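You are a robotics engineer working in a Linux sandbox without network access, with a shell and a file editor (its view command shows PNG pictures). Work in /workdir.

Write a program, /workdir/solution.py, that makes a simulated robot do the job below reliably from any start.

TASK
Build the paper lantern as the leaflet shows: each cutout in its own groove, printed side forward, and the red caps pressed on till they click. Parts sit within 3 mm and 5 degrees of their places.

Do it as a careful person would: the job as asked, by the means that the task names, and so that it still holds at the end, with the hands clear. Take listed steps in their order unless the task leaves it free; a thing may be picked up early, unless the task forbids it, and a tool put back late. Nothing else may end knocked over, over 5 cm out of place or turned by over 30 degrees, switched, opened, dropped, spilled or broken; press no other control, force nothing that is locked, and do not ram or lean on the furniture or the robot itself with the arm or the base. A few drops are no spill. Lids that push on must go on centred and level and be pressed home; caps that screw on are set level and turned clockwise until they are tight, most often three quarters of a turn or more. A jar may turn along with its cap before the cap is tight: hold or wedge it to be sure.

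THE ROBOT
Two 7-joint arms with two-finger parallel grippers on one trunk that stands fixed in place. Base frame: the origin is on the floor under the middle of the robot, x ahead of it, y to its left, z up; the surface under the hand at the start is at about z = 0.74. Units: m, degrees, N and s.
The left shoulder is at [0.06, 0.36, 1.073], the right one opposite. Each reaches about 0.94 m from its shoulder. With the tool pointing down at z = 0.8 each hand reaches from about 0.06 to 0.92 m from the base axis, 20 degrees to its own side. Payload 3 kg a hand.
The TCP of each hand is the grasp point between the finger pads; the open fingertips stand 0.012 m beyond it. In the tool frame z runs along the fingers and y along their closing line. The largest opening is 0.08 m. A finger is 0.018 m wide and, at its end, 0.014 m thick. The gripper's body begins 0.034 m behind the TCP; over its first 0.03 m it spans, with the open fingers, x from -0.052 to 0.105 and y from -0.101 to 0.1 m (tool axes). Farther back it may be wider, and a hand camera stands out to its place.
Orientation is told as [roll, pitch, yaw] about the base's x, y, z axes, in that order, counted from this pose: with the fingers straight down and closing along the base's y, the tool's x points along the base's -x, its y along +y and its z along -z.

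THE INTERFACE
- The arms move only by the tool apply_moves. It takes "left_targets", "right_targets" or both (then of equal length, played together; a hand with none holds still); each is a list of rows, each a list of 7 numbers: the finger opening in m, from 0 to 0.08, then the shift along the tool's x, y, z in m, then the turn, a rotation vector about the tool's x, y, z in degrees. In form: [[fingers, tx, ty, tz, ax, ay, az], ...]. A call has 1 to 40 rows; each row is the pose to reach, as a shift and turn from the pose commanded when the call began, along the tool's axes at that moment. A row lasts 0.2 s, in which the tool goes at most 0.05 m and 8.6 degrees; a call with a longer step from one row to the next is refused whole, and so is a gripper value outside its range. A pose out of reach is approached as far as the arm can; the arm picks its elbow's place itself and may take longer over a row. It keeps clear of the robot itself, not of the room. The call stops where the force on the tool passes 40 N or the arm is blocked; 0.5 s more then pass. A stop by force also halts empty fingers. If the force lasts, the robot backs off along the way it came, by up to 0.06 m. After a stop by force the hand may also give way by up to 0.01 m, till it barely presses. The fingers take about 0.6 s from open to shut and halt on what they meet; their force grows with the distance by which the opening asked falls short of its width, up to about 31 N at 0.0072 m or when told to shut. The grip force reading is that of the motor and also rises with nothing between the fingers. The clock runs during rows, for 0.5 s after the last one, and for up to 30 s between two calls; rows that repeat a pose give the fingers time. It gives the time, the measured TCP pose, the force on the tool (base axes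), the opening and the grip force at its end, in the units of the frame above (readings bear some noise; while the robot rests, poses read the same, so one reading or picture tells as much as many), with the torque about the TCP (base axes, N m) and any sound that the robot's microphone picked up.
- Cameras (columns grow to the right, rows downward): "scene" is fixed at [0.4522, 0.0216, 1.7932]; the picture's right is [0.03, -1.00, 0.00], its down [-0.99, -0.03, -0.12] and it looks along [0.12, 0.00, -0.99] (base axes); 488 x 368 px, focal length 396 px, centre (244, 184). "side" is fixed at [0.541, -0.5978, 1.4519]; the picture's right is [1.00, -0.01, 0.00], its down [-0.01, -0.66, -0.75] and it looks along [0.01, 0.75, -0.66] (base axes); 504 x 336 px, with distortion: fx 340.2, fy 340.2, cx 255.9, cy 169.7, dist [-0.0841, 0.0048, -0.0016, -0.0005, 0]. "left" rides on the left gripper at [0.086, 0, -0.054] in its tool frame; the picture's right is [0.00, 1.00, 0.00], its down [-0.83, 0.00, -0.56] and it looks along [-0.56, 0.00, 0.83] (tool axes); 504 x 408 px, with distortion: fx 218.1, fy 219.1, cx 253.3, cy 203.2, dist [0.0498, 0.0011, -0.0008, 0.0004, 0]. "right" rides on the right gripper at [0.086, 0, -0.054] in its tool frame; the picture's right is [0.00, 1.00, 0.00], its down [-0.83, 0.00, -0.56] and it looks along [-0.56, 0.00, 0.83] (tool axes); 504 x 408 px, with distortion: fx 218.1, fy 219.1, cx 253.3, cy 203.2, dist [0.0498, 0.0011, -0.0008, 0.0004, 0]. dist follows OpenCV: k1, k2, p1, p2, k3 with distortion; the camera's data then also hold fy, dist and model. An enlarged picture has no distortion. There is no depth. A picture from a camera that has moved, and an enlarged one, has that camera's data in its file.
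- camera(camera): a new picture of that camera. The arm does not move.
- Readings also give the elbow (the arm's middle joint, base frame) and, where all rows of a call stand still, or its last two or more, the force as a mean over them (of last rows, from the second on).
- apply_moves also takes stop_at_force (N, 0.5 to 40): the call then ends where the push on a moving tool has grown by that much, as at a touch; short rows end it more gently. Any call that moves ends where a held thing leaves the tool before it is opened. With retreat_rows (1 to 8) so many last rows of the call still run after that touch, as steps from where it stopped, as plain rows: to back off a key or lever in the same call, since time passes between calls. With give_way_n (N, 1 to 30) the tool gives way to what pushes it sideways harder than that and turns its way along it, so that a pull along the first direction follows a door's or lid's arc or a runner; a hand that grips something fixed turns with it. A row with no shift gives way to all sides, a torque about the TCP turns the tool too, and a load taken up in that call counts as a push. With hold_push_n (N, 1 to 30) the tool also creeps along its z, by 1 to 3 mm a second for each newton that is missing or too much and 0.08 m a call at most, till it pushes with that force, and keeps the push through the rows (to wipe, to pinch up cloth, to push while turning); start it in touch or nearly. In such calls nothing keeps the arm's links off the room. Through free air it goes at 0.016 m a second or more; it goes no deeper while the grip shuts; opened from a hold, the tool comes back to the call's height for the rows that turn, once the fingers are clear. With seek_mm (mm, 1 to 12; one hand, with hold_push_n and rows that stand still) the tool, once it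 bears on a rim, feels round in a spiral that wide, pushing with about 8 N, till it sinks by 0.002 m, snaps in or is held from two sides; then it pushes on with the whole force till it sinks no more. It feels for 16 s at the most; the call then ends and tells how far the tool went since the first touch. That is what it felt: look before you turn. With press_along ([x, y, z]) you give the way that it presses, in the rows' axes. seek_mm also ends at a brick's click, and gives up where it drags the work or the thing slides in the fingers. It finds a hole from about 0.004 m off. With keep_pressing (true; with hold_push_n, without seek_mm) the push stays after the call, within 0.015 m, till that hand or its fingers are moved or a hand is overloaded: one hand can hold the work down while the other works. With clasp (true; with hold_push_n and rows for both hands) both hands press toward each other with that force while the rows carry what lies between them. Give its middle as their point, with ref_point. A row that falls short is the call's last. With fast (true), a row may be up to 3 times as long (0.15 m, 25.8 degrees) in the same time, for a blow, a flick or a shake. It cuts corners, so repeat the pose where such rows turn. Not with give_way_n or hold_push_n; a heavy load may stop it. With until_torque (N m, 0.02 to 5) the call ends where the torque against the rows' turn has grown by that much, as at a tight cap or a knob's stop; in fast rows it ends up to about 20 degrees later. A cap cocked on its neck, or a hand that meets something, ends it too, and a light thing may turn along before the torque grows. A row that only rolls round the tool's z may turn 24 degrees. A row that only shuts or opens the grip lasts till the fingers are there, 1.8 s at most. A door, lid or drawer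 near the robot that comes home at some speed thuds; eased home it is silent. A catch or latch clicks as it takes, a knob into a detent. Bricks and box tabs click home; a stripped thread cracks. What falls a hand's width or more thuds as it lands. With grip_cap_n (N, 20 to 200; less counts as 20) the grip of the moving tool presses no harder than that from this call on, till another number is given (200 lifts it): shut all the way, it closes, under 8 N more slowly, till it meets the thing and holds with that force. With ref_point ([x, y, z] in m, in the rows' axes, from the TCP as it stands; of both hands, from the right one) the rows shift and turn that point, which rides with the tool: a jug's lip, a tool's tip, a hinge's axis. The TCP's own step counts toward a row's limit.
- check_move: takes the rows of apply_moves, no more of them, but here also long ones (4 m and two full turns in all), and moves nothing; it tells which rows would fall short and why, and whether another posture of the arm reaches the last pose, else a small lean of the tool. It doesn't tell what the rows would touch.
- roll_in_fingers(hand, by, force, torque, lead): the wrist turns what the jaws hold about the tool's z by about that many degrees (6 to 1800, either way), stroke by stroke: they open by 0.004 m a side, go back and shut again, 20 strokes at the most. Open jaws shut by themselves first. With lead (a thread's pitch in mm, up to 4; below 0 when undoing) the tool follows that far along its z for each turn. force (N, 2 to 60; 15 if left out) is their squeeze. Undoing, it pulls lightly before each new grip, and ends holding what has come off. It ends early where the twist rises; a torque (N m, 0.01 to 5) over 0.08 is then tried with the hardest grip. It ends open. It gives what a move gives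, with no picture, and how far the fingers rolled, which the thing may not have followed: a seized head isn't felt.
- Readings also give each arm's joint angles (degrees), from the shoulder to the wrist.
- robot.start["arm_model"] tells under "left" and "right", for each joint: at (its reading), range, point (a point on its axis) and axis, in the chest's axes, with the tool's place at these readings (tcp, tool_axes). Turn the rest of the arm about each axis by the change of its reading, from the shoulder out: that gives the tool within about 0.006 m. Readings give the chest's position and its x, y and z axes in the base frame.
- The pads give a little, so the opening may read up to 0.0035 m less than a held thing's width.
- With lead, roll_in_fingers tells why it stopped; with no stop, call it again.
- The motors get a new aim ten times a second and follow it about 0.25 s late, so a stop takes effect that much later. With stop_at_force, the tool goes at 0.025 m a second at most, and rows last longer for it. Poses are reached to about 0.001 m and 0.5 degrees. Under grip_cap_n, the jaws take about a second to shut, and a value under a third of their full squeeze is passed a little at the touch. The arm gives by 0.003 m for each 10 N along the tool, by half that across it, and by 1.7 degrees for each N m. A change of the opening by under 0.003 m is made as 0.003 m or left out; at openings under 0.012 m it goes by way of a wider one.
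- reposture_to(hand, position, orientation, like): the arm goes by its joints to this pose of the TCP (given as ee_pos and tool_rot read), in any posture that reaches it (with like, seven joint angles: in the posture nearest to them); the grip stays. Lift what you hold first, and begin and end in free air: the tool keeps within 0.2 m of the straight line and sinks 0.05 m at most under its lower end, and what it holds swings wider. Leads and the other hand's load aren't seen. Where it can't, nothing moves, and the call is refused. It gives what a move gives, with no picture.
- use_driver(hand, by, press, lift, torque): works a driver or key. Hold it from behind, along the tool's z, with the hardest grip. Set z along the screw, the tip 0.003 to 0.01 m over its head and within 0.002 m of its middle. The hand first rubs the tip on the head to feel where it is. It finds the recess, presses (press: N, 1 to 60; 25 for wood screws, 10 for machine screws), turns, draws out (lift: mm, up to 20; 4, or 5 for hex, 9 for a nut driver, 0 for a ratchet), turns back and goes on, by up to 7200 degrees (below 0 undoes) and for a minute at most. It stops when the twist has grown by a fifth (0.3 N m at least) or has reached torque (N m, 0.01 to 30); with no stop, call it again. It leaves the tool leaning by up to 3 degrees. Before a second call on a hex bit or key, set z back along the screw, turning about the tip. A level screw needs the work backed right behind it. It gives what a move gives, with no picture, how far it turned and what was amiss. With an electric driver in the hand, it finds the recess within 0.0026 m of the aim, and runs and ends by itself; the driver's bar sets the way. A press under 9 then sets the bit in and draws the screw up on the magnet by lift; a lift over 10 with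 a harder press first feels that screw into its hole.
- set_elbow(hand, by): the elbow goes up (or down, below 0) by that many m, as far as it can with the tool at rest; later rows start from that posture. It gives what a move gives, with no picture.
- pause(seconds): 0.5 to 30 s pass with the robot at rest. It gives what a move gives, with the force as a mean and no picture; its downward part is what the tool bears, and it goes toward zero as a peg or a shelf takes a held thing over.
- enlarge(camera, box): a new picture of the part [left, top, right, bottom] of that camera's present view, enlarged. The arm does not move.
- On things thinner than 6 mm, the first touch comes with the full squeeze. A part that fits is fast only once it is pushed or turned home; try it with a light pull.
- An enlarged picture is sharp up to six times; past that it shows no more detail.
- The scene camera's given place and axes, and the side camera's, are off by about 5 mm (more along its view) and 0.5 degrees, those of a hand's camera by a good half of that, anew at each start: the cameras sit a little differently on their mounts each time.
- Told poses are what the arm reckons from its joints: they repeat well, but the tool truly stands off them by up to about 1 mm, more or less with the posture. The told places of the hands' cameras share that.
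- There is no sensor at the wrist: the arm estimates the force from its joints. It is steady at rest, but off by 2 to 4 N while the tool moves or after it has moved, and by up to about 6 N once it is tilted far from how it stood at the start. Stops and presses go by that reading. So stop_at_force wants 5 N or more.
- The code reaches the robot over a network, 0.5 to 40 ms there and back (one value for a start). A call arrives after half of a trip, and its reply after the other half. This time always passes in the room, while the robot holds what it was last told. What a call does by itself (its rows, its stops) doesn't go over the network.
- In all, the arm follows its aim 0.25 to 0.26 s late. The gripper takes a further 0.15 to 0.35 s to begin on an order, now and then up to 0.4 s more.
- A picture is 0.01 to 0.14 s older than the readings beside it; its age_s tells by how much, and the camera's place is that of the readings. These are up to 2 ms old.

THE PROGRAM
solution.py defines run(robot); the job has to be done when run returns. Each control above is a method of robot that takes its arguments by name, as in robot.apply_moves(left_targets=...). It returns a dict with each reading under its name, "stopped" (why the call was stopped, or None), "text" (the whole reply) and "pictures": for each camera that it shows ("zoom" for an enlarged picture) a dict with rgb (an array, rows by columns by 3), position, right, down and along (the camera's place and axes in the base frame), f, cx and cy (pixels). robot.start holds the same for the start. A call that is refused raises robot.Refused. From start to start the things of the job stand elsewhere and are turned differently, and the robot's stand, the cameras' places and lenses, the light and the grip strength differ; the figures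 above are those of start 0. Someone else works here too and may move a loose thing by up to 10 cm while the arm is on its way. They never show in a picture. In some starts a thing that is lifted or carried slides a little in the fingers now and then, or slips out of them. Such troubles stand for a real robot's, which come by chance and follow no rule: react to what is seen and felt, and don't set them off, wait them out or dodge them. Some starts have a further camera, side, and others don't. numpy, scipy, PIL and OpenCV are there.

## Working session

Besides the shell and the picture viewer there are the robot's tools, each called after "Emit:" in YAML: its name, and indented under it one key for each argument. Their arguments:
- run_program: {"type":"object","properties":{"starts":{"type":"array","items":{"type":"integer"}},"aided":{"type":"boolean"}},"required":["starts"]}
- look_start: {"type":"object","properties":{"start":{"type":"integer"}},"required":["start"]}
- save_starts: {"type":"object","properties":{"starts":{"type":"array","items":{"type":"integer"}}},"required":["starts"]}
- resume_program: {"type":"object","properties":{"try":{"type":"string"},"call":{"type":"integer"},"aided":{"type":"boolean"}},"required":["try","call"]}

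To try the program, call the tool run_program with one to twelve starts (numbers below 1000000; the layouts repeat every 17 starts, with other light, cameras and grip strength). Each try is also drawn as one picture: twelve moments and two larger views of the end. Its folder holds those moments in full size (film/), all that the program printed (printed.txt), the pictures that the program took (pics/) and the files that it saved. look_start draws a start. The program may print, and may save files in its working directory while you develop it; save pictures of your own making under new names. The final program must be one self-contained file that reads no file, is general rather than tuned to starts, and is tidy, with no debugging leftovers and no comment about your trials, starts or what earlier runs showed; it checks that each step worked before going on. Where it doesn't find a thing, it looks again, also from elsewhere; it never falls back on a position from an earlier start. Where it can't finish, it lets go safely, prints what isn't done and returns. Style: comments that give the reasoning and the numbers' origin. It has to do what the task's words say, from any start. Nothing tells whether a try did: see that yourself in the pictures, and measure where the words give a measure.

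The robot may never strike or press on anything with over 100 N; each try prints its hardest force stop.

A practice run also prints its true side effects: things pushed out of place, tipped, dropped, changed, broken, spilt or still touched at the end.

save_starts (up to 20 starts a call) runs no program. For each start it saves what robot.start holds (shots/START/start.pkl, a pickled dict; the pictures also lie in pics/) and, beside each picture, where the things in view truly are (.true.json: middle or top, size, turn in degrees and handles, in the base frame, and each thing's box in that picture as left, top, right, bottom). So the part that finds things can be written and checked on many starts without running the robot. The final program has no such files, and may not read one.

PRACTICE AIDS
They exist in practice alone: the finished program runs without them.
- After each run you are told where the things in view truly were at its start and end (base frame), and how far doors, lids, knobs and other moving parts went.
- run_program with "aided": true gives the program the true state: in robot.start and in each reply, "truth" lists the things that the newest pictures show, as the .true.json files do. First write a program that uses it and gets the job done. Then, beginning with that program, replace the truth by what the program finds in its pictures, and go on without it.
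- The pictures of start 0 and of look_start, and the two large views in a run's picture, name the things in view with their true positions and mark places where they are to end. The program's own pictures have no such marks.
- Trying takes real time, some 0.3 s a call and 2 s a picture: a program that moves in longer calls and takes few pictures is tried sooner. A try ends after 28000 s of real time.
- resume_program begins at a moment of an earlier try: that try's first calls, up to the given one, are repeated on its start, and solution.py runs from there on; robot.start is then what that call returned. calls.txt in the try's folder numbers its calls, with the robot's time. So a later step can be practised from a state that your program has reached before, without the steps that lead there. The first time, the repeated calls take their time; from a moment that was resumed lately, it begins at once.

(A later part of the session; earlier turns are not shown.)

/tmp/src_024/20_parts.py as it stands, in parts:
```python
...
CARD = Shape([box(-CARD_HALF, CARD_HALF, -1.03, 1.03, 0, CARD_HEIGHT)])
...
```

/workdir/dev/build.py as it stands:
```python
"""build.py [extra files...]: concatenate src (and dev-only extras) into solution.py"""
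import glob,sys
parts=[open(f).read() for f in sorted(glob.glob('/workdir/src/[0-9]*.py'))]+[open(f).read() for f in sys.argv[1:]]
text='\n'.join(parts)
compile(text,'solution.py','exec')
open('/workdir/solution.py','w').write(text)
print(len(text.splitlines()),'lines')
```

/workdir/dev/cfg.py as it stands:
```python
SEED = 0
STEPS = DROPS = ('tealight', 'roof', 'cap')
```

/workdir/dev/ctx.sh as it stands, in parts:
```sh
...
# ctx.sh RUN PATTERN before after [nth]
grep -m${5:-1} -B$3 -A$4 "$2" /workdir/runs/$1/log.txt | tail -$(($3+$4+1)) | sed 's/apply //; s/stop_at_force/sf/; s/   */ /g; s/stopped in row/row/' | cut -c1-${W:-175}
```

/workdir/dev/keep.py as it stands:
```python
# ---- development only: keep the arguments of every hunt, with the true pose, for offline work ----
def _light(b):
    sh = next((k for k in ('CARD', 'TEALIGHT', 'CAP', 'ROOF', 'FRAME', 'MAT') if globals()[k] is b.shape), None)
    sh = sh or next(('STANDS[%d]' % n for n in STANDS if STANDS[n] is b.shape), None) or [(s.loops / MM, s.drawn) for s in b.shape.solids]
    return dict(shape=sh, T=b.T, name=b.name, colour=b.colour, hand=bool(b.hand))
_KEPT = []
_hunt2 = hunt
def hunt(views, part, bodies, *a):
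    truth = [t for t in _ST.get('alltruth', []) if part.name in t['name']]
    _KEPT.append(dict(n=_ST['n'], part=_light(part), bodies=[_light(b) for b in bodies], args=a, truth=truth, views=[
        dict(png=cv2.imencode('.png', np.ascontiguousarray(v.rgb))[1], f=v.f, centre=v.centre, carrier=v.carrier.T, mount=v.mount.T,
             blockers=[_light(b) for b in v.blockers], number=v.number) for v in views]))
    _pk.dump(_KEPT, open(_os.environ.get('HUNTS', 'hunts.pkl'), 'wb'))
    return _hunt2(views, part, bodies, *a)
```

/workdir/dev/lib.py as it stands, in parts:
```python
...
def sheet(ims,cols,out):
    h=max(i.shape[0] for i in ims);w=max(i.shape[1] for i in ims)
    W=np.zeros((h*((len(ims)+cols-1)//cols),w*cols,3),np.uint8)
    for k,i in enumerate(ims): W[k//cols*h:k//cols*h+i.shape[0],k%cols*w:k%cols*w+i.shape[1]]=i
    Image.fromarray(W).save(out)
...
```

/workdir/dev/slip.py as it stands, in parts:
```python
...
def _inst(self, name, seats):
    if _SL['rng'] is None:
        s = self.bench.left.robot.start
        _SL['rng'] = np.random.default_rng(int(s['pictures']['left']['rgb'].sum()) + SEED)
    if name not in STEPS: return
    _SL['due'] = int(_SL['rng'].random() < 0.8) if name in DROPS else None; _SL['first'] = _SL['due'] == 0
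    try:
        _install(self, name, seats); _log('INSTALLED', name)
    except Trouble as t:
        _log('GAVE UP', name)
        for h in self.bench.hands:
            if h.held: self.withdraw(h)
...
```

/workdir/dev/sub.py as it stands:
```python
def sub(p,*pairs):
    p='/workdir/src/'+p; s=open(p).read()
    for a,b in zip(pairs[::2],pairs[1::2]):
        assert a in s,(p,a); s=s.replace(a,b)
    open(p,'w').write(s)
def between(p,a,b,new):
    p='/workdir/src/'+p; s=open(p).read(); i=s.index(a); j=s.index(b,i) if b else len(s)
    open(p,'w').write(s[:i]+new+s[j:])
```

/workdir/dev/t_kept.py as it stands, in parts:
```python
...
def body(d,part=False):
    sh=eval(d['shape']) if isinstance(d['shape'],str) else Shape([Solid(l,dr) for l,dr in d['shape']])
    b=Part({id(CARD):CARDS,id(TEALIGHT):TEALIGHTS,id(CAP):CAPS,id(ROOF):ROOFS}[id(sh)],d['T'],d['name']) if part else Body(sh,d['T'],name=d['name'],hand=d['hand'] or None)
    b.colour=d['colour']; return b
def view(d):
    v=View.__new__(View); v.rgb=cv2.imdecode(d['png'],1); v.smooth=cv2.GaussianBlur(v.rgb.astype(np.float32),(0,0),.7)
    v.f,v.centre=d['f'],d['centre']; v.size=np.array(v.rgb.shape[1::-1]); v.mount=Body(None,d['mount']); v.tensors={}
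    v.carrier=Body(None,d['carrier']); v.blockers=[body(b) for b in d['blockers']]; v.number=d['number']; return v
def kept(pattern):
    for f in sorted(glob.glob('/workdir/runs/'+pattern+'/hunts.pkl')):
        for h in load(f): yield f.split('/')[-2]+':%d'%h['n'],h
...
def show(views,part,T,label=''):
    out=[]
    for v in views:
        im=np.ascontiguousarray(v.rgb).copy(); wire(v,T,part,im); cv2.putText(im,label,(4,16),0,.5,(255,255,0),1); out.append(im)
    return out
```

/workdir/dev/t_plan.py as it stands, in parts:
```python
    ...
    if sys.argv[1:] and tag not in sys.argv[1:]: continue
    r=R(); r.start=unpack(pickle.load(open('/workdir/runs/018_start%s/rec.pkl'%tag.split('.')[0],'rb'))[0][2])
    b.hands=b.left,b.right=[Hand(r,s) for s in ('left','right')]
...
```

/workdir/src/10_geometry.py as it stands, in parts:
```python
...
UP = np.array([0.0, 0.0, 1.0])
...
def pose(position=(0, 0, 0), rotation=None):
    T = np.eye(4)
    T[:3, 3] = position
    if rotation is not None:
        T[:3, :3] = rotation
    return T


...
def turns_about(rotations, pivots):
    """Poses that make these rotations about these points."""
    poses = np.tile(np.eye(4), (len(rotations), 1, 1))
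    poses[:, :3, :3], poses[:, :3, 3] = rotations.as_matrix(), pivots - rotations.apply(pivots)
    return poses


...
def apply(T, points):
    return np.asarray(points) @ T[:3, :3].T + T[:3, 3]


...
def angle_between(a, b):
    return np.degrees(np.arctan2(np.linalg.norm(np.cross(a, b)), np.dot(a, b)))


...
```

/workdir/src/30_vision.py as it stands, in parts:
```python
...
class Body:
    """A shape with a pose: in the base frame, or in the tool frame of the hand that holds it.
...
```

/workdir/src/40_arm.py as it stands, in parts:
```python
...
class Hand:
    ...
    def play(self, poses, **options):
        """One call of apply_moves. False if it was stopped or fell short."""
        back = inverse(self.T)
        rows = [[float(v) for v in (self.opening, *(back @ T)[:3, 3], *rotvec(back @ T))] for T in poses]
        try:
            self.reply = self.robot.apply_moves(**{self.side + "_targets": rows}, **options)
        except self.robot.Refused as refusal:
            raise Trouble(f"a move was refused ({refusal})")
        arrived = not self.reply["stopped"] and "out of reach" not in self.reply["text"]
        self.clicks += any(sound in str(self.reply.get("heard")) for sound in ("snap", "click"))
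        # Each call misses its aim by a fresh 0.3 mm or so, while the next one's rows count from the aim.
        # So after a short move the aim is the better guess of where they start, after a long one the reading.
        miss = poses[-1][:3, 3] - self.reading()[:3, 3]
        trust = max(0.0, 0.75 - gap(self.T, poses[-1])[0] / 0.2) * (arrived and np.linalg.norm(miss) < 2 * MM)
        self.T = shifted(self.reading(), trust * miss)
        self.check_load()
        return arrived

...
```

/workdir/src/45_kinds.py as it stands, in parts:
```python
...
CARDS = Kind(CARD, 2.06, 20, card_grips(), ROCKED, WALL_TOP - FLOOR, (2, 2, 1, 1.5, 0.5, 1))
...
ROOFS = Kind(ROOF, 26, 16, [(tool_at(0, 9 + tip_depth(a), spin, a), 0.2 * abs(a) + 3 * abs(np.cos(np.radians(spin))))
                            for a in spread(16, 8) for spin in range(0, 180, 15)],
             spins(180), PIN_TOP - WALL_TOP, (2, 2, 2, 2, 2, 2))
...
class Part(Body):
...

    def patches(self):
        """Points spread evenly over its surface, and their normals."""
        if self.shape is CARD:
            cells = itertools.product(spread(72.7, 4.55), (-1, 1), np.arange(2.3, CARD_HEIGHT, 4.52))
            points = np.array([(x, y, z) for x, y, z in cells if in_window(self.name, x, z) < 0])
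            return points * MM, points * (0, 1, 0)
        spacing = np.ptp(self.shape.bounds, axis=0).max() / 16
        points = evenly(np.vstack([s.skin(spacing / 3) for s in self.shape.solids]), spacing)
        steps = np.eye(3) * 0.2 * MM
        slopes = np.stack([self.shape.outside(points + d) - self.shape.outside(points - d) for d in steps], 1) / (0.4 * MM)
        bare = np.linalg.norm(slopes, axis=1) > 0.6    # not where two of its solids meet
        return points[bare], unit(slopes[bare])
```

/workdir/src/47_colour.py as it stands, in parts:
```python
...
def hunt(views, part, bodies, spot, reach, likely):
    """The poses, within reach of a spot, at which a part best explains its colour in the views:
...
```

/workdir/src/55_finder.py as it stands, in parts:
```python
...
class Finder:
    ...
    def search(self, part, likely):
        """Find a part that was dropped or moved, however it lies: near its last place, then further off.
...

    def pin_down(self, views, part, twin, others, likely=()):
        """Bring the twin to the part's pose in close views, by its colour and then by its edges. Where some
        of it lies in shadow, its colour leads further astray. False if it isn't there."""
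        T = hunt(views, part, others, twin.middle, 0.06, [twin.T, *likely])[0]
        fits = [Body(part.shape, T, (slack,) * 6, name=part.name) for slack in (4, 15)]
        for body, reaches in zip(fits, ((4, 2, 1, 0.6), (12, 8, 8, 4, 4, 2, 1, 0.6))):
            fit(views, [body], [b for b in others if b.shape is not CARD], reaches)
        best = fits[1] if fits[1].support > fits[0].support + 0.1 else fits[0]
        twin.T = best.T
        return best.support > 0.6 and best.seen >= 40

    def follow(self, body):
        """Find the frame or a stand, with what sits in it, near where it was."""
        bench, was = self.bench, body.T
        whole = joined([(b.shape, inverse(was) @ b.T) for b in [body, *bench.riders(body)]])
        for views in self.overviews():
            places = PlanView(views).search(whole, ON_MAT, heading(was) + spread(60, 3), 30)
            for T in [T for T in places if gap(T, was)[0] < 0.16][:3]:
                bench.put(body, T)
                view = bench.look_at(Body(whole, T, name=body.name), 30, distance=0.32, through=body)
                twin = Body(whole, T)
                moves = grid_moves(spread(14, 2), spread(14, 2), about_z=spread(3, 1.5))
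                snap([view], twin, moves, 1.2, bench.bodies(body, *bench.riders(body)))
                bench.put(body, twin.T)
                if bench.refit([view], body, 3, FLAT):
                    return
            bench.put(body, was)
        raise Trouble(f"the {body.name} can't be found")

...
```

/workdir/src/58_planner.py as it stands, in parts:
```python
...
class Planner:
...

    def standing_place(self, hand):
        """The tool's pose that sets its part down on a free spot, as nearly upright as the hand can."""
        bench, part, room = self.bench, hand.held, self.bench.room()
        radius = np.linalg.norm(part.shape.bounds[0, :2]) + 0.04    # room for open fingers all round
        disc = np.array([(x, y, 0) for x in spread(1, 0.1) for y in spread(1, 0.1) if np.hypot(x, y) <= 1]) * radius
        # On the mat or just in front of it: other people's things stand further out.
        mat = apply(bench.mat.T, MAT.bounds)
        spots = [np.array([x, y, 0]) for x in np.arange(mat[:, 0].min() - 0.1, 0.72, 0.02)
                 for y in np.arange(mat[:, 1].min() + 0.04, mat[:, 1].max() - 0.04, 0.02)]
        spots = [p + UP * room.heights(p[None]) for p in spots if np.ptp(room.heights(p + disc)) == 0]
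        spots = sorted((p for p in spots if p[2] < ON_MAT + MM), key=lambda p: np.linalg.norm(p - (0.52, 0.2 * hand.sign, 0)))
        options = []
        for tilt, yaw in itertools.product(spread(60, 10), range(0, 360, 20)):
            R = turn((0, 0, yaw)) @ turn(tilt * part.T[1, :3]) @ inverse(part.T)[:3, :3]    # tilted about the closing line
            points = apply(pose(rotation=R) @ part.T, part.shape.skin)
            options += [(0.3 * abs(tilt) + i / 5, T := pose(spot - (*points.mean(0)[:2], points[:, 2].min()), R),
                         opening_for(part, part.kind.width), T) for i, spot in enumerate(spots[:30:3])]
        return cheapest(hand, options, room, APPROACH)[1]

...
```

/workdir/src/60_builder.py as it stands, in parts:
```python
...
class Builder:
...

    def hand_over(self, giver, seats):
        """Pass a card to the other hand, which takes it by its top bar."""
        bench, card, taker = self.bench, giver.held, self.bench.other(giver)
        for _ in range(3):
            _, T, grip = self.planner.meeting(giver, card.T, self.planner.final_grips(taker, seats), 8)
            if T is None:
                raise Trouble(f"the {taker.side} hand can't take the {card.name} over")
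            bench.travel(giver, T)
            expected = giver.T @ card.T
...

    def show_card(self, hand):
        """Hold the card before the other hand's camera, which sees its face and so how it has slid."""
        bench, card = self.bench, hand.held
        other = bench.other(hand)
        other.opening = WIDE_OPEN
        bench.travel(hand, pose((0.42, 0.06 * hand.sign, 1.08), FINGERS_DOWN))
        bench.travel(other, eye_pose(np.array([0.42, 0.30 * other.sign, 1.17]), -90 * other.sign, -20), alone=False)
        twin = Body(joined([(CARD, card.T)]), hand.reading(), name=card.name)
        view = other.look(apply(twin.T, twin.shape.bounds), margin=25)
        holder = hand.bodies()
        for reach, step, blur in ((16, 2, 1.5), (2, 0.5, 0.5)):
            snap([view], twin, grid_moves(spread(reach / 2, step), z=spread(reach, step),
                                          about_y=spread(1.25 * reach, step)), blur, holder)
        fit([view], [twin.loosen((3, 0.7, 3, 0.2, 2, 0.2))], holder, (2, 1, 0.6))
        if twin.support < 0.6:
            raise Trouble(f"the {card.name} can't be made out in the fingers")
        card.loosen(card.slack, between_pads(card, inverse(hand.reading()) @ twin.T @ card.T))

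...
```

View /workdir/v/a.png

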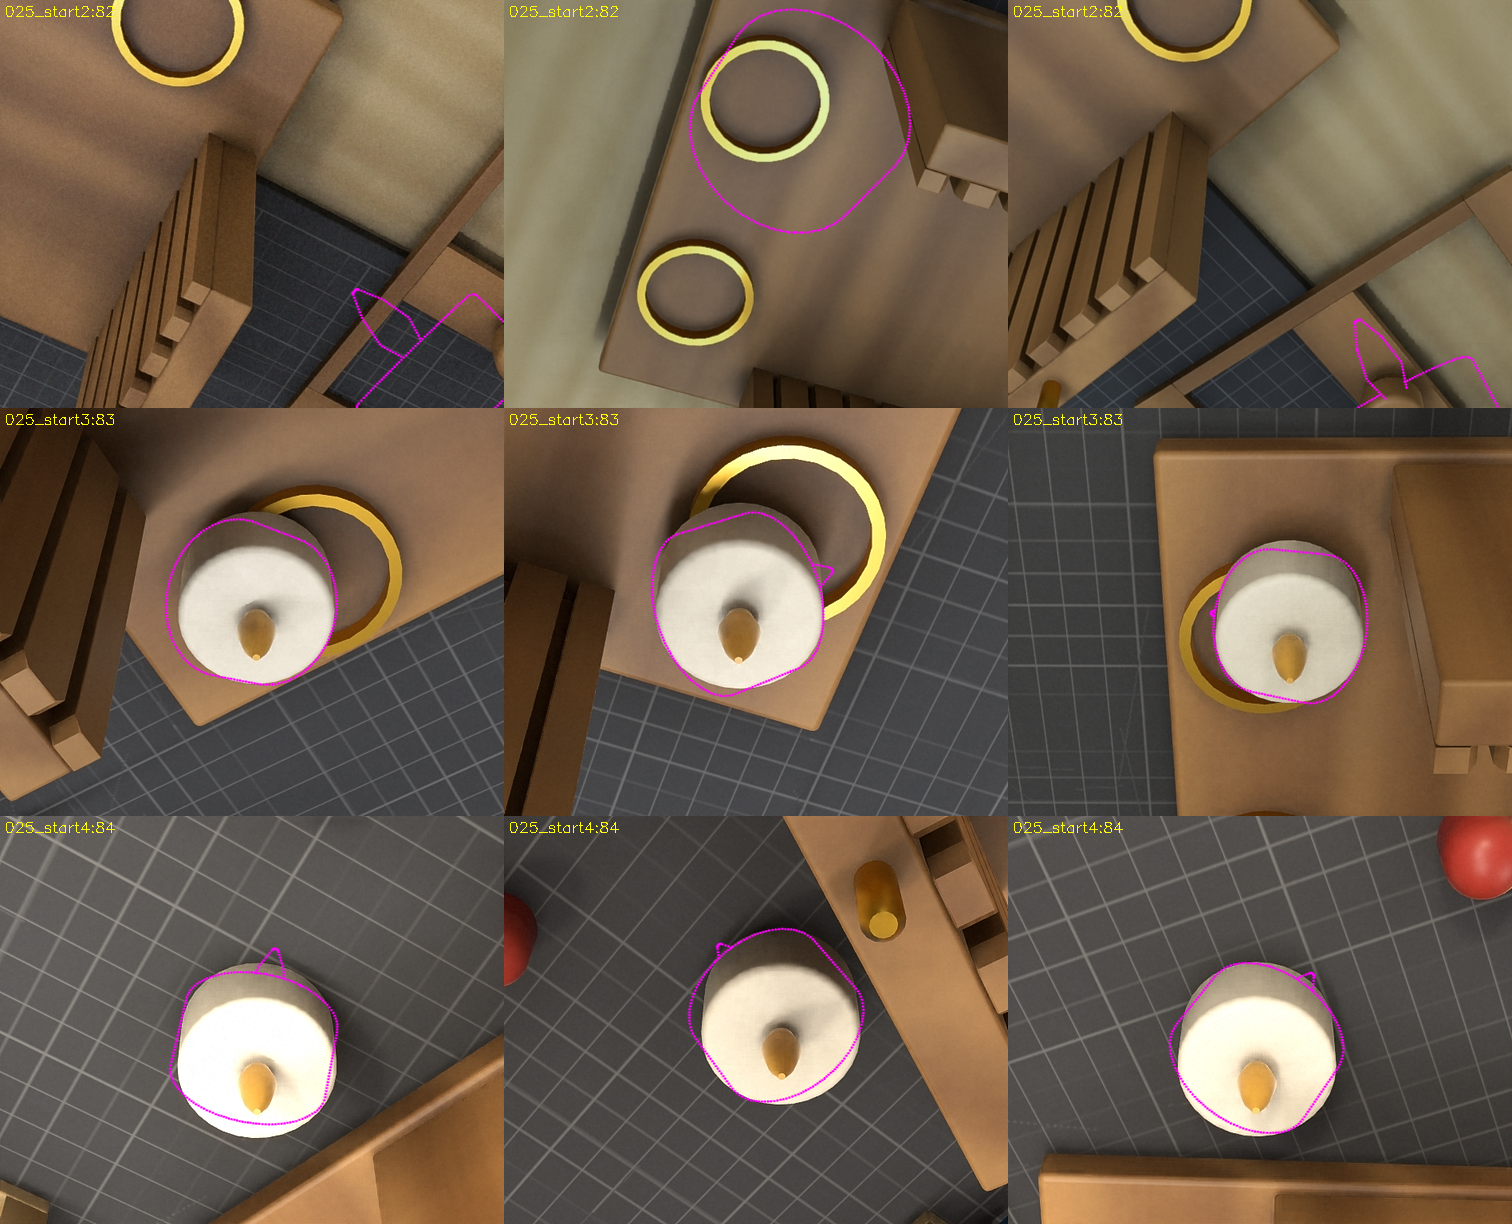

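```bash
cd /workdir; python - <<'EOF'
exec(open('dev/sub.py').read())
between('55_finder.py','    def pin_down(','    def follow(','''    def pin_down(self, views, part, twin, others, likely=()):
        """Bring the twin to the part's pose in close views, by its colour and then by its edges. Where some
        of it lies in shadow, its colour leads further astray. False if it isn't there."""
        fits = []
        for T in part.look_alikes(hunt(views, part, others, twin.middle, 0.06, [twin.T, *likely])[0]):
            for slack, reaches in ((4, (4, 2, 1, 0.6)), (15, (12, 8, 8, 4, 4, 2, 1, 0.6))):
                fits.append(Body(part.shape, T, (slack,) * 3 + (3 * slack,) * 3, name=part.name))
                fit(views, fits[-1:], [b for b in others if b.shape is not CARD], reaches)
        best = max(fits, key=lambda body: body.seen * (body.support - 0.55))
        twin.T = best.T
        return best.support > 0.6 and best.seen >= 40

''')
sub('45_kinds.py','''    def patches(self):''','''    def look_alikes(self, T):
        """The poses that its colour can't tell from this one: a roof's other side up, a round part turned anyhow."""
        if self.kind is CARDS:
            return [T]
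        middle = self.patches()[0].mean(0)
        if self.kind is ROOFS:
            return [T, T @ turns_about(Rotation.from_euler("x", [180], degrees=True), middle)[0]]
        angles = [(0, 0), (180, 0), *itertools.product((45, 90, 135), range(0, 360, 45))]
        return pose(apply(T, middle) - middle) @ turns_about(Rotation.from_euler("xz", angles, degrees=True), middle)

    def patches(self):''')
EOF
cat > dev/t_pin.py <<'EOF'
exec(open('/workdir/dev/t_kept.py').read())
ims=[]; _f=fit; LOG=[]
def fit(v,b,*a): r=_f(v,b,*a); LOG.append(b[0]); return r
for tag,h in kept(sys.argv[1]):
    part=body(h['part'],True); V=[view(v) for v in h['views']]; B=[body(b) for b in h['bodies']]
    if len(h['args'])==1:   # old record
        if len(h['args'][0])<3 or h['args'][0][0].shape!=(4,4) or len(h['args'][0])!=3: continue
        likely=h['args'][0]
    elif h['args'][1]>.1: continue
    else: likely=h['args'][2]
    if sys.argv[2:] and str(h['n']) not in sys.argv[2:]: continue
    twin=Body(part.shape,likely[0]); LOG.clear(); t=time.time()
    ok=Finder(None).pin_down(V,part,twin,B,likely[1:])
    tr=min(h['truth'],key=lambda t:np.linalg.norm(twin.middle-t['centre'])) if h['truth'] else None
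    print(tag,part.name,ok,'err %.1f tilt %.0f/%s'%(np.linalg.norm(twin.middle-tr['centre'])*1000,angle_between(twin.T[:3,2],UP),tr['tilt']) if tr else '',['%.2f/%d t%.0f'%(b.support,b.seen,angle_between(b.T[:3,2],UP)) for b in sorted(LOG,key=lambda b:-b.seen*(b.support-.55))[:5]],'%.0fs'%(time.time()-t),flush=True)
    ims+=[cv2.resize(i,None,fx=.6,fy=.6,interpolation=cv2.INTER_AREA) for i in show(V[:3],part,twin.T,tag)]
sheet(ims,6,'/workdir/v/a.png')
EOF
python dev/t_pin.py '025*' > /tmp/o1 & python dev/t_pin.py '024_start1*' > /tmp/o2; wait; cat /tmp/o1 /tmp/o2
```

```text
025_start2:82 tealight False err 453.0 tilt 127/0 ['0.34/167 t127', '0.32/166 t124', '0.31/162 t154', '0.33/183 t142', '0.29/161 t166'] 18s
025_start3:83 tealight True err 1.3 tilt 0/0 ['0.90/284 t0', '0.90/283 t0', '0.93/222 t178', '0.92/222 t179', '0.92/222 t178'] 19s
025_start4:84 tealight True err 1.6 tilt 0/0 ['0.85/283 t0', '0.84/284 t0', '0.83/284 t0', '0.83/222 t179', '0.82/222 t179'] 18s
024_start10:81 diffuser True err 3.2 tilt 1/0 ['0.67/409 t1', '0.50/386 t2'] 11s
024_start10:111 star True err 1.4 tilt 31/31 ['0.91/508 t31', '0.86/507 t31'] 8s
024_start10:160 mountain True err 0.9 tilt 29/29 ['0.73/546 t29', '0.65/550 t28'] 10s
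024_start10:204 forest True err 1.2 tilt 0/0 ['0.80/493 t0', '0.79/499 t0'] 10s
024_start10:264 village True err 1.3 tilt 52/52 ['0.83/465 t52', '0.82/465 t52'] 9s
024_start11:93 diffuser True err 1.5 tilt 0/0 ['0.99/544 t0', '0.99/544 t0'] 10s
024_start11:137 star True err 1.6 tilt 98/98 ['0.99/524 t98', '0.99/524 t98'] 8s
024_start11:201 mountain True err 0.7 tilt 68/68 ['0.93/571 t68', '0.93/571 t68'] 7s
024_start11:239 forest True err 2.6 tilt 122/122 ['0.77/586 t122', '0.72/582 t122'] 8s
024_start11:310 village True err 1.0 tilt 90/90 ['0.91/565 t90', '0.91/565 t90'] 8s
```

```bash
cd /workdir; python dev/build.py dev/hook.py dev/keep.py dev/cfg.py dev/slip.py
```

```text
2263 lines
```

Emit:
run_program:
  starts: [3,4,6,12]
  aided: true

```text
start 3: the program ran to its end; ended at 482 s after 233 calls; force stops 0; side effects: none; picture: runs/026_start3/film.png
truly, at the start (base frame, m): lantern frame middle [0.594, 0.042, 0.815], turned -90.0 degrees; gate cutout middle [0.735, -0.2, 0.806], turned -90.0 degrees; fir cutout middle [0.695, 0.24, 0.806], turned -90.0 degrees; village cutout middle [0.775, -0.2, 0.806], turned -90.0 degrees; forest cutout middle [0.775, 0.24, 0.806], turned -90.0 degrees; mountain cutout middle [0.695, -0.2, 0.806], turned -90.0 degrees; star cutout middle [0.737, 0.24, 0.806], turned -90.0 degrees; diffuser sheet middle [0.815, 0.24, 0.806], turned -90.0 degrees; roof frame middle [0.537, 0.258, 0.763], turned 62.0 degrees; battery tealight middle [0.558, -0.145, 0.767], turned -134.0 degrees; battery tealight middle [0.539, -0.208, 0.767], turned 62.0 degrees; pin cap middle [0.61, -0.213, 0.758], turned 1.0 degrees; pin cap middle [0.653, -0.292, 0.758], turned -139.0 degrees; card stand middle [0.755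, 0.24, 0.764], turned -90.0 degrees; project board middle [0.69, 0.02, 0.744], turned -90.0 degrees; card stand middle [0.735, -0.2, 0.764], turned -90.0 degrees
truly, at the end (base frame, m): lantern frame middle [0.594, 0.042, 0.815], turned -90.0 degrees; gate cutout middle [0.735, -0.2, 0.806], turned -90.0 degrees; fir cutout middle [0.695, 0.24, 0.806], turned -90.0 degrees; village cutout middle [0.775, -0.2, 0.806], turned -90.0 degrees; forest cutout middle [0.775, 0.24, 0.806], turned -90.0 degrees; mountain cutout middle [0.695, -0.2, 0.806], turned -90.0 degrees; star cutout middle [0.737, 0.24, 0.806], turned -90.0 degrees; diffuser sheet middle [0.815, 0.24, 0.806], turned -90.0 degrees; roof frame middle [0.566, 0.042, 0.882], turned -90.0 degrees; battery tealight middle [0.653, 0.084, 0.781], turned -73.0 degrees; battery tealight middle [0.654, 0.001, 0.781], turned 32.0 degrees; pin cap middle [0.577, 0.027, 0.772], turned 48.0 degrees; pin cap middle [0.564, 0.125, 0.883], turned -129.0 degrees
A setback: the tealight slipped out of the fingers.
A setback: the roof slipped out of the fingers.
A setback: the cap slipped out of the fingers.
A setback: neither hand can get hold of the cap.
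A setback: neither hand can get hold of the cap.
A setback: neither hand can get hold of the cap.
A setback: neither hand can get hold of the cap.
A setback: neither hand can get hold of the cap.
A setback: neither hand can get hold of the cap.
A setback: neither hand can get hold of the cap.
A setback: neither hand can get hold of the cap.
A setback: neither hand can get hold of the cap.
A setback: neither hand can get hold of the cap.
The lantern is built.

start 4: the program ran to its end; ended at 565 s after 247 calls; force stops 0; side effects: none; picture: runs/026_start4/film.png
truly, at the start (base frame, m): lantern frame middle [0.677, 0.064, 0.815], turned -112.0 degrees; gate cutout middle [0.785, -0.15, 0.806], turned -90.0 degrees; fir cutout middle [0.745, 0.29, 0.806], turned -90.0 degrees; village cutout middle [0.825, -0.15, 0.806], turned -90.0 degrees; forest cutout middle [0.825, 0.29, 0.806], turned -90.0 degrees; mountain cutout middle [0.745, -0.15, 0.806], turned -90.0 degrees; star cutout middle [0.787, 0.29, 0.806], turned -90.0 degrees; diffuser sheet middle [0.865, 0.29, 0.806], turned -90.0 degrees; roof frame middle [0.606, 0.298, 0.763], turned -99.0 degrees; battery tealight middle [0.567, -0.146, 0.764], turned -126.0 degrees; battery tealight middle [0.649, -0.259, 0.767], turned 94.0 degrees; pin cap middle [0.595, -0.096, 0.758], turned -115.0 degrees; pin cap middle [0.867, -0.229, 0.758], turned -80.0 degrees; project board middle [0.74, 0.07, 0.744], turned -90.0 degrees; card stand middle [0.805, 0.29, 0.764], turned -90.0 degrees; card stand middle [0.785, -0.15, 0.764], turned -90.0 degrees
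truly, at the end (base frame, m): lantern frame middle [0.677, 0.064, 0.815], turned -112.0 degrees; gate cutout middle [0.785, -0.15, 0.806], turned -90.0 degrees; fir cutout middle [0.745, 0.29, 0.806], turned -90.0 degrees; village cutout middle [0.825, -0.15, 0.806], turned -90.0 degrees; forest cutout middle [0.825, 0.29, 0.806], turned -90.0 degrees; mountain cutout middle [0.745, -0.15, 0.806], turned -90.0 degrees; star cutout middle [0.787, 0.29, 0.806], turned -90.0 degrees; diffuser sheet middle [0.865, 0.29, 0.806], turned -90.0 degrees; roof frame middle [0.495, 0.158, 0.755], turned -92.0 degrees; battery tealight middle [0.715, 0.002, 0.781], turned -156.0 degrees; battery tealight middle [0.748, 0.08, 0.781], turned 153.0 degrees; pin cap middle [0.696, -0.078, 0.757], turned 23.0 degrees; pin cap middle [0.867, -0.229, 0.758], turned -80.0 degrees; napkin middle [0.443, -0.669, 0.761], its own corners [[0.454, -0.624, 0.74], [0.497, -0.715, 0.747], [0.377, -0.782, 0.74], [0.33, -0.616, 0.74]], 35% lying open
A setback: the tealight isn't where it was.
A setback: the tealight slipped out of the fingers.
A setback: the tealight slipped out of the fingers.
A setback: the tealight had to be set down to be taken anew.
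A setback: the roof slipped out of the fingers.
A setback: neither hand can get hold of the roof.
A setback: neither hand can get hold of the roof.
A setback: neither hand can get hold of the roof.
A setback: neither hand can get hold of the roof.
A setback: neither hand can get hold of the roof.
A setback: neither hand can get hold of the roof.
A setback: neither hand can get hold of the roof.
A setback: neither hand can get hold of the roof.
A setback: neither hand can get hold of the roof.
A setback: the cap slipped out of the fingers.
A setback: neither hand can get hold of the cap.
A setback: neither hand can get hold of the cap.
A setback: neither hand can get hold of the cap.
A setback: neither hand can get hold of the cap.
A setback: neither hand can get hold of the cap.
A setback: neither hand can get hold of the cap.
A setback: neither hand can get hold of the cap.
A setback: neither hand can get hold of the cap.
A setback: neither hand can get hold of the cap.
A setback: neither hand can get hold of the cap.
A setback: neither hand can get hold of the cap.
A setback: neither hand can get hold of the cap.
A setback: neither hand can get hold of the cap.
A setback: neither hand can get hold of the cap.
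A setback: neither hand can get hold of the cap.
A setback: neither hand can get hold of the cap.
A setback: neither hand can get hold of the cap.
A setback: neither hand can get hold of the cap.
A setback: neither hand can get hold of the cap.
The lantern is built.

start 6: the program ran to its end; ended at 648 s after 295 calls; force stops 0; side effects: none; picture: runs/026_start6/film.png
truly, at the start (base frame, m): lantern frame middle [0.6, 0.103, 0.815], turned 12.0 degrees; gate cutout middle [0.785, -0.15, 0.806], turned -90.0 degrees; fir cutout middle [0.745, 0.29, 0.806], turned -90.0 degrees; village cutout middle [0.825, -0.15, 0.806], turned -90.0 degrees; forest cutout middle [0.825, 0.29, 0.806], turned -90.0 degrees; mountain cutout middle [0.745, -0.15, 0.806], turned -90.0 degrees; star cutout middle [0.787, 0.29, 0.806], turned -90.0 degrees; diffuser sheet middle [0.865, 0.29, 0.806], turned -90.0 degrees; roof frame middle [0.556, 0.315, 0.761], turned 9.0 degrees; battery tealight middle [0.493, -0.074, 0.759], turned -54.0 degrees; battery tealight middle [0.47, -0.147, 0.759], turned -172.0 degrees; pin cap middle [0.569, -0.068, 0.75], turned -47.0 degrees; pin cap middle [0.764, -0.273, 0.758], turned -31.0 degrees; card stand middle [0.805, 0.29, 0.764], turned -90.0 degrees; project board middle [0.74, 0.07, 0.744], turned -90.0 degrees; card stand middle [0.785, -0.15, 0.764], turned -90.0 degrees
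truly, at the end (base frame, m): lantern frame middle [0.6, 0.103, 0.815], turned 12.0 degrees; gate cutout middle [0.785, -0.15, 0.806], turned -90.0 degrees; fir cutout middle [0.745, 0.29, 0.806], turned -90.0 degrees; village cutout middle [0.825, -0.15, 0.806], turned -90.0 degrees; forest cutout middle [0.825, 0.29, 0.806], turned -90.0 degrees; mountain cutout middle [0.745, -0.15, 0.806], turned -90.0 degrees; star cutout middle [0.787, 0.29, 0.806], turned -90.0 degrees; diffuser sheet middle [0.865, 0.29, 0.806], turned -90.0 degrees; roof frame middle [0.605, 0.075, 0.882], turned 12.0 degrees; battery tealight middle [0.628, 0.169, 0.781], turned 173.0 degrees; battery tealight middle [0.547, 0.153, 0.781], turned -101.0 degrees; pin cap middle [0.569, -0.068, 0.75], turned -47.0 degrees; pin cap middle [0.718, -0.159, 0.757], turned -70.0 degrees; napkin middle [0.443, -0.669, 0.761], its own corners [[0.453, -0.625, 0.74], [0.496, -0.715, 0.747], [0.377, -0.782, 0.74], [0.33, -0.616, 0.74]], 35% lying open
A setback: the tealight slipped out of the fingers.
A setback: the tealight slipped out of the fingers.
A setback: the tealight slipped out of the fingers.
A setback: the tealight slipped out of the fingers.
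A setback: the roof slipped out of the fingers.
A setback: the roof slipped out of the fingers.
A setback: the cap slipped out of the fingers.
A setback: neither hand can get hold of the cap.
A setback: neither hand can get hold of the cap.
A setback: neither hand can get hold of the cap.
A setback: neither hand can get hold of the cap.
A setback: neither hand can get hold of the cap.
A setback: neither hand can get hold of the cap.
A setback: neither hand can get hold of the cap.
A setback: neither hand can get hold of the cap.
A setback: neither hand can get hold of the cap.
A setback: neither hand can get hold of the cap.
A setback: neither hand can get hold of the cap.
A setback: neither hand can get hold of the cap.
A setback: neither hand can get hold of the cap.
A setback: neither hand can get hold of the cap.
A setback: neither hand can get hold of the cap.
A setback: neither hand can get hold of the cap.
A setback: neither hand can get hold of the cap.
A setback: neither hand can get hold of the cap.
A setback: neither hand can get hold of the cap.
The lantern is built.

start 12: the program ran to its end; ended at 1899 s after 725 calls; force stops 0; side effects: none; picture: runs/026_start12/film.png
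truly, at the start (base frame, m): lantern frame middle [0.642, 0.17, 0.815], turned -90.0 degrees; gate cutout middle [0.735, -0.05, 0.806], turned -90.0 degrees; fir cutout middle [0.695, 0.39, 0.806], turned -90.0 degrees; village cutout middle [0.775, -0.05, 0.806], turned -90.0 degrees; forest cutout middle [0.775, 0.39, 0.806], turned -90.0 degrees; mountain cutout middle [0.695, -0.05, 0.806], turned -90.0 degrees; star cutout middle [0.737, 0.39, 0.806], turned -90.0 degrees; diffuser sheet middle [0.815, 0.39, 0.806], turned -90.0 degrees; roof frame middle [0.552, 0.435, 0.763], turned -105.0 degrees; battery tealight middle [0.62, -0.004, 0.767], turned -54.0 degrees; battery tealight middle [0.539, -0.052, 0.767], turned 58.0 degrees; pin cap middle [0.444, -0.027, 0.75], turned -49.0 degrees; pin cap middle [0.696, -0.189, 0.758], turned -145.0 degrees; card stand middle [0.735, -0.05, 0.764], turned -90.0 degrees; card stand middle [0.755, 0.39, 0.764], turned -90.0 degrees; project board middle [0.69, 0.17, 0.744], turned -90.0 degrees
truly, at the end (base frame, m): lantern frame middle [0.642, 0.17, 0.815], turned -90.0 degrees; gate cutout middle [0.735, -0.05, 0.806], turned -90.0 degrees; fir cutout middle [0.695, 0.39, 0.806], turned -90.0 degrees; village cutout middle [0.775, -0.05, 0.806], turned -90.0 degrees; forest cutout middle [0.775, 0.39, 0.806], turned -90.0 degrees; mountain cutout middle [0.695, -0.05, 0.806], turned -90.0 degrees; star cutout middle [0.737, 0.39, 0.806], turned -90.0 degrees; diffuser sheet middle [0.815, 0.39, 0.806], turned -90.0 degrees; roof frame middle [0.612, 0.171, 0.882], turned -90.0 degrees; battery tealight middle [0.702, 0.128, 0.781], turned -83.0 degrees; battery tealight middle [0.701, 0.212, 0.781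], turned 63.0 degrees; pin cap middle [0.478, 0.237, 0.749], turned 171.0 degrees; pin cap middle [0.613, 0.087, 0.883], turned -125.0 degrees; napkin middle [0.393, -0.569, 0.761], its own corners [[0.404, -0.524, 0.74], [0.447, -0.615, 0.747], [0.327, -0.682, 0.74], [0.28, -0.516, 0.74]], 35% lying open
A setback: the tealight slipped out of the fingers.
A setback: the tealight slipped out of the fingers.
A setback: the fingers met something at the tealight.
A setback: the tealight had to be set down to be taken anew.
A setback: the roof slipped out of the fingers.
A setback: the roof can't be found.
A setback: the roof can't be found.
A setback: the roof can't be found.
A setback: the roof can't be found.
A setback: the cap slipped out of the fingers.
A setback: the fingers met something at the cap.
A setback: the cap slipped out of the fingers.
A setback: neither hand can get hold of the cap.
A setback: neither hand can get hold of the cap.
A setback: neither hand can get hold of the cap.
A setback: neither hand can get hold of the cap.
A setback: neither hand can get hold of the cap.
A setback: neither hand can get hold of the cap.
A setback: neither hand can get hold of the cap.
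A setback: neither hand can get hold of the cap.
The lantern is built.
```

```bash
cd /workdir; cat > dev/sumry.py <<'EOF'
"""sumry.py RUNPREFIX [-v]: events of each try"""
import sys,glob,re
for d in sorted(glob.glob('/workdir/runs/'+sys.argv[1]+'*')):
    print('==',d.split('/')[-1]); last=None; fits=[]
    for l in open(d+'/log.txt'):
        l=l.rstrip(); m=re.search(r'fit (\[.*?\]) (\S+) (\d\.\d\d)/(\d+) ',l)
        if m and fits and fits[0][1]==m[1] and m[2]==fits[0][2]: fits.append((int(m[4])*(float(m[3])-.55),m[1],m[2],l)); continue
        if len(fits)>1 and fits[0][1].count(',')>=1 and '-v' in sys.argv and float(l.split()[1])>100:
            b=max(fits)[3]; print(re.sub(r'moved \S.*? at','at',b)[:150])
        fits=[(int(m[4])*(float(m[3])-.55),m[1],m[2],l)] if m else []
        if l[10:]==last or 'slipped' in l and 'TROUBLE' in l and last and 'truth' in last: continue
        if any(k in l for k in ('TROUBLE','DROPPED','INSTALLED','GAVE UP',' truth ','odd True','show_card','end cpu','Error','standing_place','hand_over')) or ' hunt ' in l and '-v' in sys.argv: print(l[:170].replace('battery ','')); last=l[10:]
        elif 'heard' in l and 'snap' not in l or 'out of reach' in l: print(l[:10],l[l.index('->'):][:150])
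        elif m and m[2] in('frame',) and float(m[3])<.65 and float(l.split()[1])>100: print(l[:150])
EOF
python dev/sumry.py 026_start3 -v;python dev/sumry.py 026_start4 -v; python dev/sumry.py 026_start6 -v
```

```text
== 026_start3
 64 116.7  -> [653.8 1.3 934.5] F [0.8 0.1 -0.1] w 47.3 g 0 heard: thud
 65 118.0 DROPPED tealight row 6
 66 118.0    truth [('tealight', [0.558, -0.145, 0.767], -134.0, 0), ('tealight', [0.648, -0.012, 0.787], 108.0, 0)]
 75 133.4   hunt [69, 72, 75] tealight [653 -17 778]131 [724 -149 790]171 [709 -145 805]85 cpu 6.6
 83 152.3   hunt [77, 79, 83] tealight [654 -11 776]128 [653 84 781]0 [540 -209 767]0 cpu 7.2
 83 152.3   fit [77, 79, 83] tealight 0.99/285 at [648.3 -12.5 768.5] 6.6 tilt 0.1
106 210.0 INSTALLED tealight
143 276.3 DROPPED roof row 15
144 276.3    truth [('roof frame', [0.559, 0.07, 0.882], -70.0, 0)]
152 288.3   hunt [147, 150, 152] roof [558 70 857]178 [621 22 788]102 [563 333 725]26 cpu 6.0
158 303.9   hunt [154, 156, 158] roof [558 72 859]177 [502 228 871]169 [541 207 775]137 cpu 7.9
158 303.9   fit [154, 156, 158] roof 0.82/1552 at [558.8 70.0 865.7] 110.5 tilt 0.2
180 341.4 INSTALLED roof
190 363.0  -> [569.8 87.4 926.3] F [0.0 0.4 -0.1] w 28.9 g 0 heard: thud
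191 364.3 DROPPED cap row 5
192 364.3    truth [('pin cap', [0.577, 0.027, 0.772], 48.0, 0), ('pin cap', [0.653, -0.292, 0.758], -139.0, 0)]
201 379.3   hunt [195, 198, 201] cap [576 27 774]14 [580 34 750]25 [579 14 751]102 cpu 7.4
209 399.5   hunt [203, 207, 209] cap [577 27 773]6 [586 35 751]53 [582 18 750]42 cpu 7.5
209 399.5   fit [203, 207, 209] cap 0.77/106 at [577.2 26.7 762.2] 153.7 tilt 1.1
232 449.0 INSTALLED cap
232 449.0 TROUBLE neither hand can get hold of the cap
232 449.0 TROUBLE the cap couldn't be built in
232 449.0 GAVE UP cap
233 481.8 end cpu 299
== 026_start4
 63 118.8 TROUBLE the tealight isn't where it was
 71 133.1   hunt [67, 69, 71] tealight [504 -96 749]138 [660 -4 789]42 [647 -1 763]89 cpu 5.7
 77 148.1   hunt [73, 75, 77] tealight [517 -96 751]107 [746 82 781]0 [715 4 781]0 cpu 7.3
 77 148.1   fit [73, 75, 77] tealight 1.00/289 at [508.7 -96.5 740.1] -2.9 tilt 0.0
 86 181.3  -> [681.9 -13.7 934.0] F [2.0 0.5 1.3] w 47.1 g 0 heard: thud
 87 182.8 DROPPED tealight row 2
 88 182.8    truth [('tealight', [0.607, -0.154, 0.767], -140.0, 0), ('tealight', [0.649, -0.259, 0.767], 94.0, 0)]
 95 193.6   hunt [91, 93, 95] tealight [611 -151 758]134 [736 -144 761]138 [766 -108 789]167 cpu 6.4
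101 209.5   hunt [97, 99, 101] tealight [600 -153 755]148 [576 -180 720]63 [715 4 781]0 cpu 7.1
101 209.5   fit [97, 99, 101] tealight 0.91/283 at [606.0 -152.7 748.1] 4.8 tilt 0.0
122 258.4 INSTALLED tealight
131 277.9  -> [748.0 80.9 934.4] F [2.7 1.2 1.1] w 47.3 g 0 heard: thud
132 279.3 DROPPED tealight row 6
133 279.3    truth [('tealight', [0.715, 0.002, 0.781], -156.0, 0), ('tealight', [0.813, 0.085, 0.766], 68.0, 91)]
141 293.4   hunt [137, 139, 141] tealight [812 85 767]87 [748 80 740]75 [653 -260 770]17 cpu 6.1
147 308.0   hunt [143, 145, 147] tealight [812 86 766]94 [757 99 750]26 [728 97 768]68 cpu 6.4
147 308.0   fit [143, 145, 147] tealight 1.00/283 at [793.9 93.0 767.0] 68.6 tilt 91.9
147 308.0 plan tealight left grasp [0.0 0.0 10.0] lean 90 width 36.9 odd True tool tilt 8 cpu 0.5
156 343.2 standing_place [475.8 177.4 760.0][-132.5 -76.3 -48.3] tool tilt 40 part tilt 50 cpu 4.1
161 357.1 TROUBLE the tealight had to be set down to be taken anew
169 369.4   hunt [165, 167, 169] tealight [480 155 752]110 [759 85 746]30 [773 63 800]56 cpu 7.0
175 386.1   hunt [171, 173, 175] tealight [481 152 751]109 [480 173 700]157 [454 191 718]45 cpu 7.0
175 386.1   fit [171, 173, 175] tealight 0.82/282 at [472.9 153.0 739.9] 3.2 tilt 0.2
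196 435.9 INSTALLED tealight
206 453.3 DROPPED roof row 2
207 453.3    truth [('roof frame', [0.495, 0.158, 0.755], -92.0, 178)]
214 461.2   hunt [210, 212, 214] roof [492 159 750]177 [518 35 709]129 [615 193 701]159 cpu 6.8
220 477.6   hunt [216, 218, 220] roof [493 160 752]176 [498 321 775]165 [489 -3 774]165 cpu 5.6
220 477.6   fit [216, 218, 220] roof 0.89/1264 at [493.8 158.5 769.9] 88.3 tilt 179.3
220 477.6 TROUBLE neither hand can get hold of the roof
220 477.6 TROUBLE the roof couldn't be built in
220 477.6 GAVE UP roof
229 502.8  -> [604.3 -60.3 928.6] F [0.2 -0.7 0.7] w 28.6 g 0 heard: thud
230 503.9 DROPPED cap row 3
231 503.9    truth [('pin cap', [0.696, -0.078, 0.757], 23.0, 90), ('pin cap', [0.867, -0.229, 0.758], -80.0, 0)]
239 514.4   hunt [234, 236, 239] cap [694 -77 760]65 [621 2 850]4 [621 -99 732]46 cpu 6.9
245 531.0   hunt [241, 243, 245] cap [695 -77 757]88 [680 152 883]0 [619 -2 883]0 cpu 7.9
245 531.0   fit [241, 243, 245] cap 0.83/165 at [699.2 -85.5 757.2] -156.0 tilt 89.5
245 531.0 TROUBLE neither hand can get hold of the cap
245 531.0 TROUBLE the cap couldn't be built in
245 531.0 GAVE UP cap
245 531.0 TROUBLE neither hand can get hold of the cap
245 531.0 TROUBLE the cap couldn't be built in
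245 531.0 GAVE UP cap
247 564.6 end cpu 448
== 026_start6
 64 116.7  -> [470.1 -146.8 924.9] F [0.2 -1.7 0.6] w 2.6 g 0 heard: thud | stopped in row 7 (right hand): the held thing left the tool
 64 116.7 TROUBLE the tealight slipped out of the fingers
 71 126.2   hunt [67, 69, 71] tealight [482 -152 752]116 [561 -47 709]123 [740 -148 771]44 cpu 7.2
 77 142.4   hunt [73, 75, 77] tealight [482 -148 749]115 [448 -181 714]86 [507 -172 716]81 cpu 6.5
 77 142.4   fit [73, 75, 77] tealight 1.00/281 at [475.0 -149.9 739.9] 73.8 tilt 0.1
 85 175.1  -> [473.2 -150.8 933.9] F [1.7 -0.7 -1.2] w 47.4 g 0 heard: thud
 86 176.6 DROPPED tealight row 4
 87 176.6    truth [('tealight', [0.493, -0.074, 0.759], -54.0, 0), ('tealight', [0.471, -0.151, 0.759], -166.0, 0)]
 94 186.1   hunt [90, 92, 94] tealight [481 -152 752]116 [306 -162 777]48 [741 -152 770]44 cpu 6.8
100 201.9   hunt [96, 98, 100] tealight [481 -149 749]115 [511 -176 717]61 [495 -188 710]113 cpu 7.9
100 201.9   fit [96, 98, 100] tealight 1.00/282 at [473.2 -150.6 740.0] 136.1 tilt 0.1
121 251.9 INSTALLED tealight
131 274.1 TROUBLE the tealight slipped out of the fingers
139 285.7   hunt [134, 136, 139] tealight [500 -77 747]128 [588 -51 728]37 [595 -31 717]154 cpu 5.6
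145 300.9   hunt [141, 143, 145] tealight [500 -77 750]110 [505 -110 718]52 [525 -97 717]38 cpu 7.1
145 300.9   fit [141, 143, 145] tealight 0.99/289 at [492.7 -77.7 740.0] -3.5 tilt 0.0
155 337.6  -> [492.1 -77.8 934.8] F [0.8 0.8 0.3] w 47.4 g 0 heard: thud
156 339.1 DROPPED tealight row 4
157 339.1    truth [('tealight', [0.491, -0.088, 0.759], -60.0, 0), ('tealight', [0.547, 0.153, 0.781], -101.0, 0)]
165 350.0   hunt [160, 162, 165] tealight [500 -87 748]123 [595 -44 725]80 [588 -13 717]139 cpu 7.6
171 367.1   hunt [167, 169, 171] tealight [500 -87 750]116 [526 -113 716]86 [536 -88 708]141 cpu 5.6
171 367.1   fit [167, 169, 171] tealight 0.99/282 at [492.9 -88.0 740.1] 79.5 tilt 0.1
199 425.6 INSTALLED tealight
209 446.6  -> [556.0 314.9 940.1] F [0.2 0.2 0.2] w 37.0 g 0 heard: thud
210 447.7 DROPPED roof row 4
211 447.7    truth [('roof frame', [0.556, 0.315, 0.761], 9.0, 4)]
218 456.4   hunt [214, 216, 218] roof [560 318 735]172 [699 340 818]139 [426 295 692]139 cpu 6.2
224 471.0   hunt [220, 222, 224] roof [560 317 735]173 [700 339 811]148 [404 293 707]165 cpu 6.8
224 471.0   fit [220, 222, 224] roof 0.86/1412 at [559.2 316.0 745.1] -170.7 tilt 3.6
232 496.0  -> [556.0 314.9 939.4] F [-1.1 0.2 0.5] w 0.0 g 15 heard: thud | stopped in row 7 (left hand): the held thing left the tool
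232 496.0 TROUBLE the roof slipped out of the fingers
239 504.7   hunt [235, 237, 239] roof [561 318 734]173 [701 340 815]137 [554 243 848]153 cpu 5.5
245 518.7   hunt [241, 243, 245] roof [560 317 735]172 [698 341 816]146 [407 293 704]162 cpu 6.8
245 518.7   fit [241, 243, 245] roof 0.88/1421 at [560.1 316.3 745.3] -170.5 tilt 3.6
266 554.8 INSTALLED roof
276 578.1  -> [717.8 -53.8 926.3] F [0.5 -1.0 0.3] w 29.0 g 0 heard: thud
277 579.2 DROPPED cap row 3
278 579.2    truth [('pin cap', [0.569, -0.068, 0.75], -47.0, 0), ('pin cap', [0.718, -0.159, 0.757], -70.0, 90)]
287 597.9   hunt [281, 284, 287] cap [720 -159 756]73 [692 73 858]13 [686 98 858]29 cpu 7.6
293 614.8   hunt [289, 291, 293] cap [719 -159 758]34 [526 58 882]0 [689 92 883]0 cpu 6.7
293 614.8   fit [289, 291, 293] cap 0.94/182 at [710.3 -162.5 757.2] 110.3 tilt 89.7
293 614.8 TROUBLE neither hand can get hold of the cap
293 614.8 TROUBLE the cap couldn't be built in
293 614.8 GAVE UP cap
293 614.8 TROUBLE neither hand can get hold of the cap
293 614.8 TROUBLE the cap couldn't be built in
293 614.8 GAVE UP cap
295 648.2 end cpu 687
```

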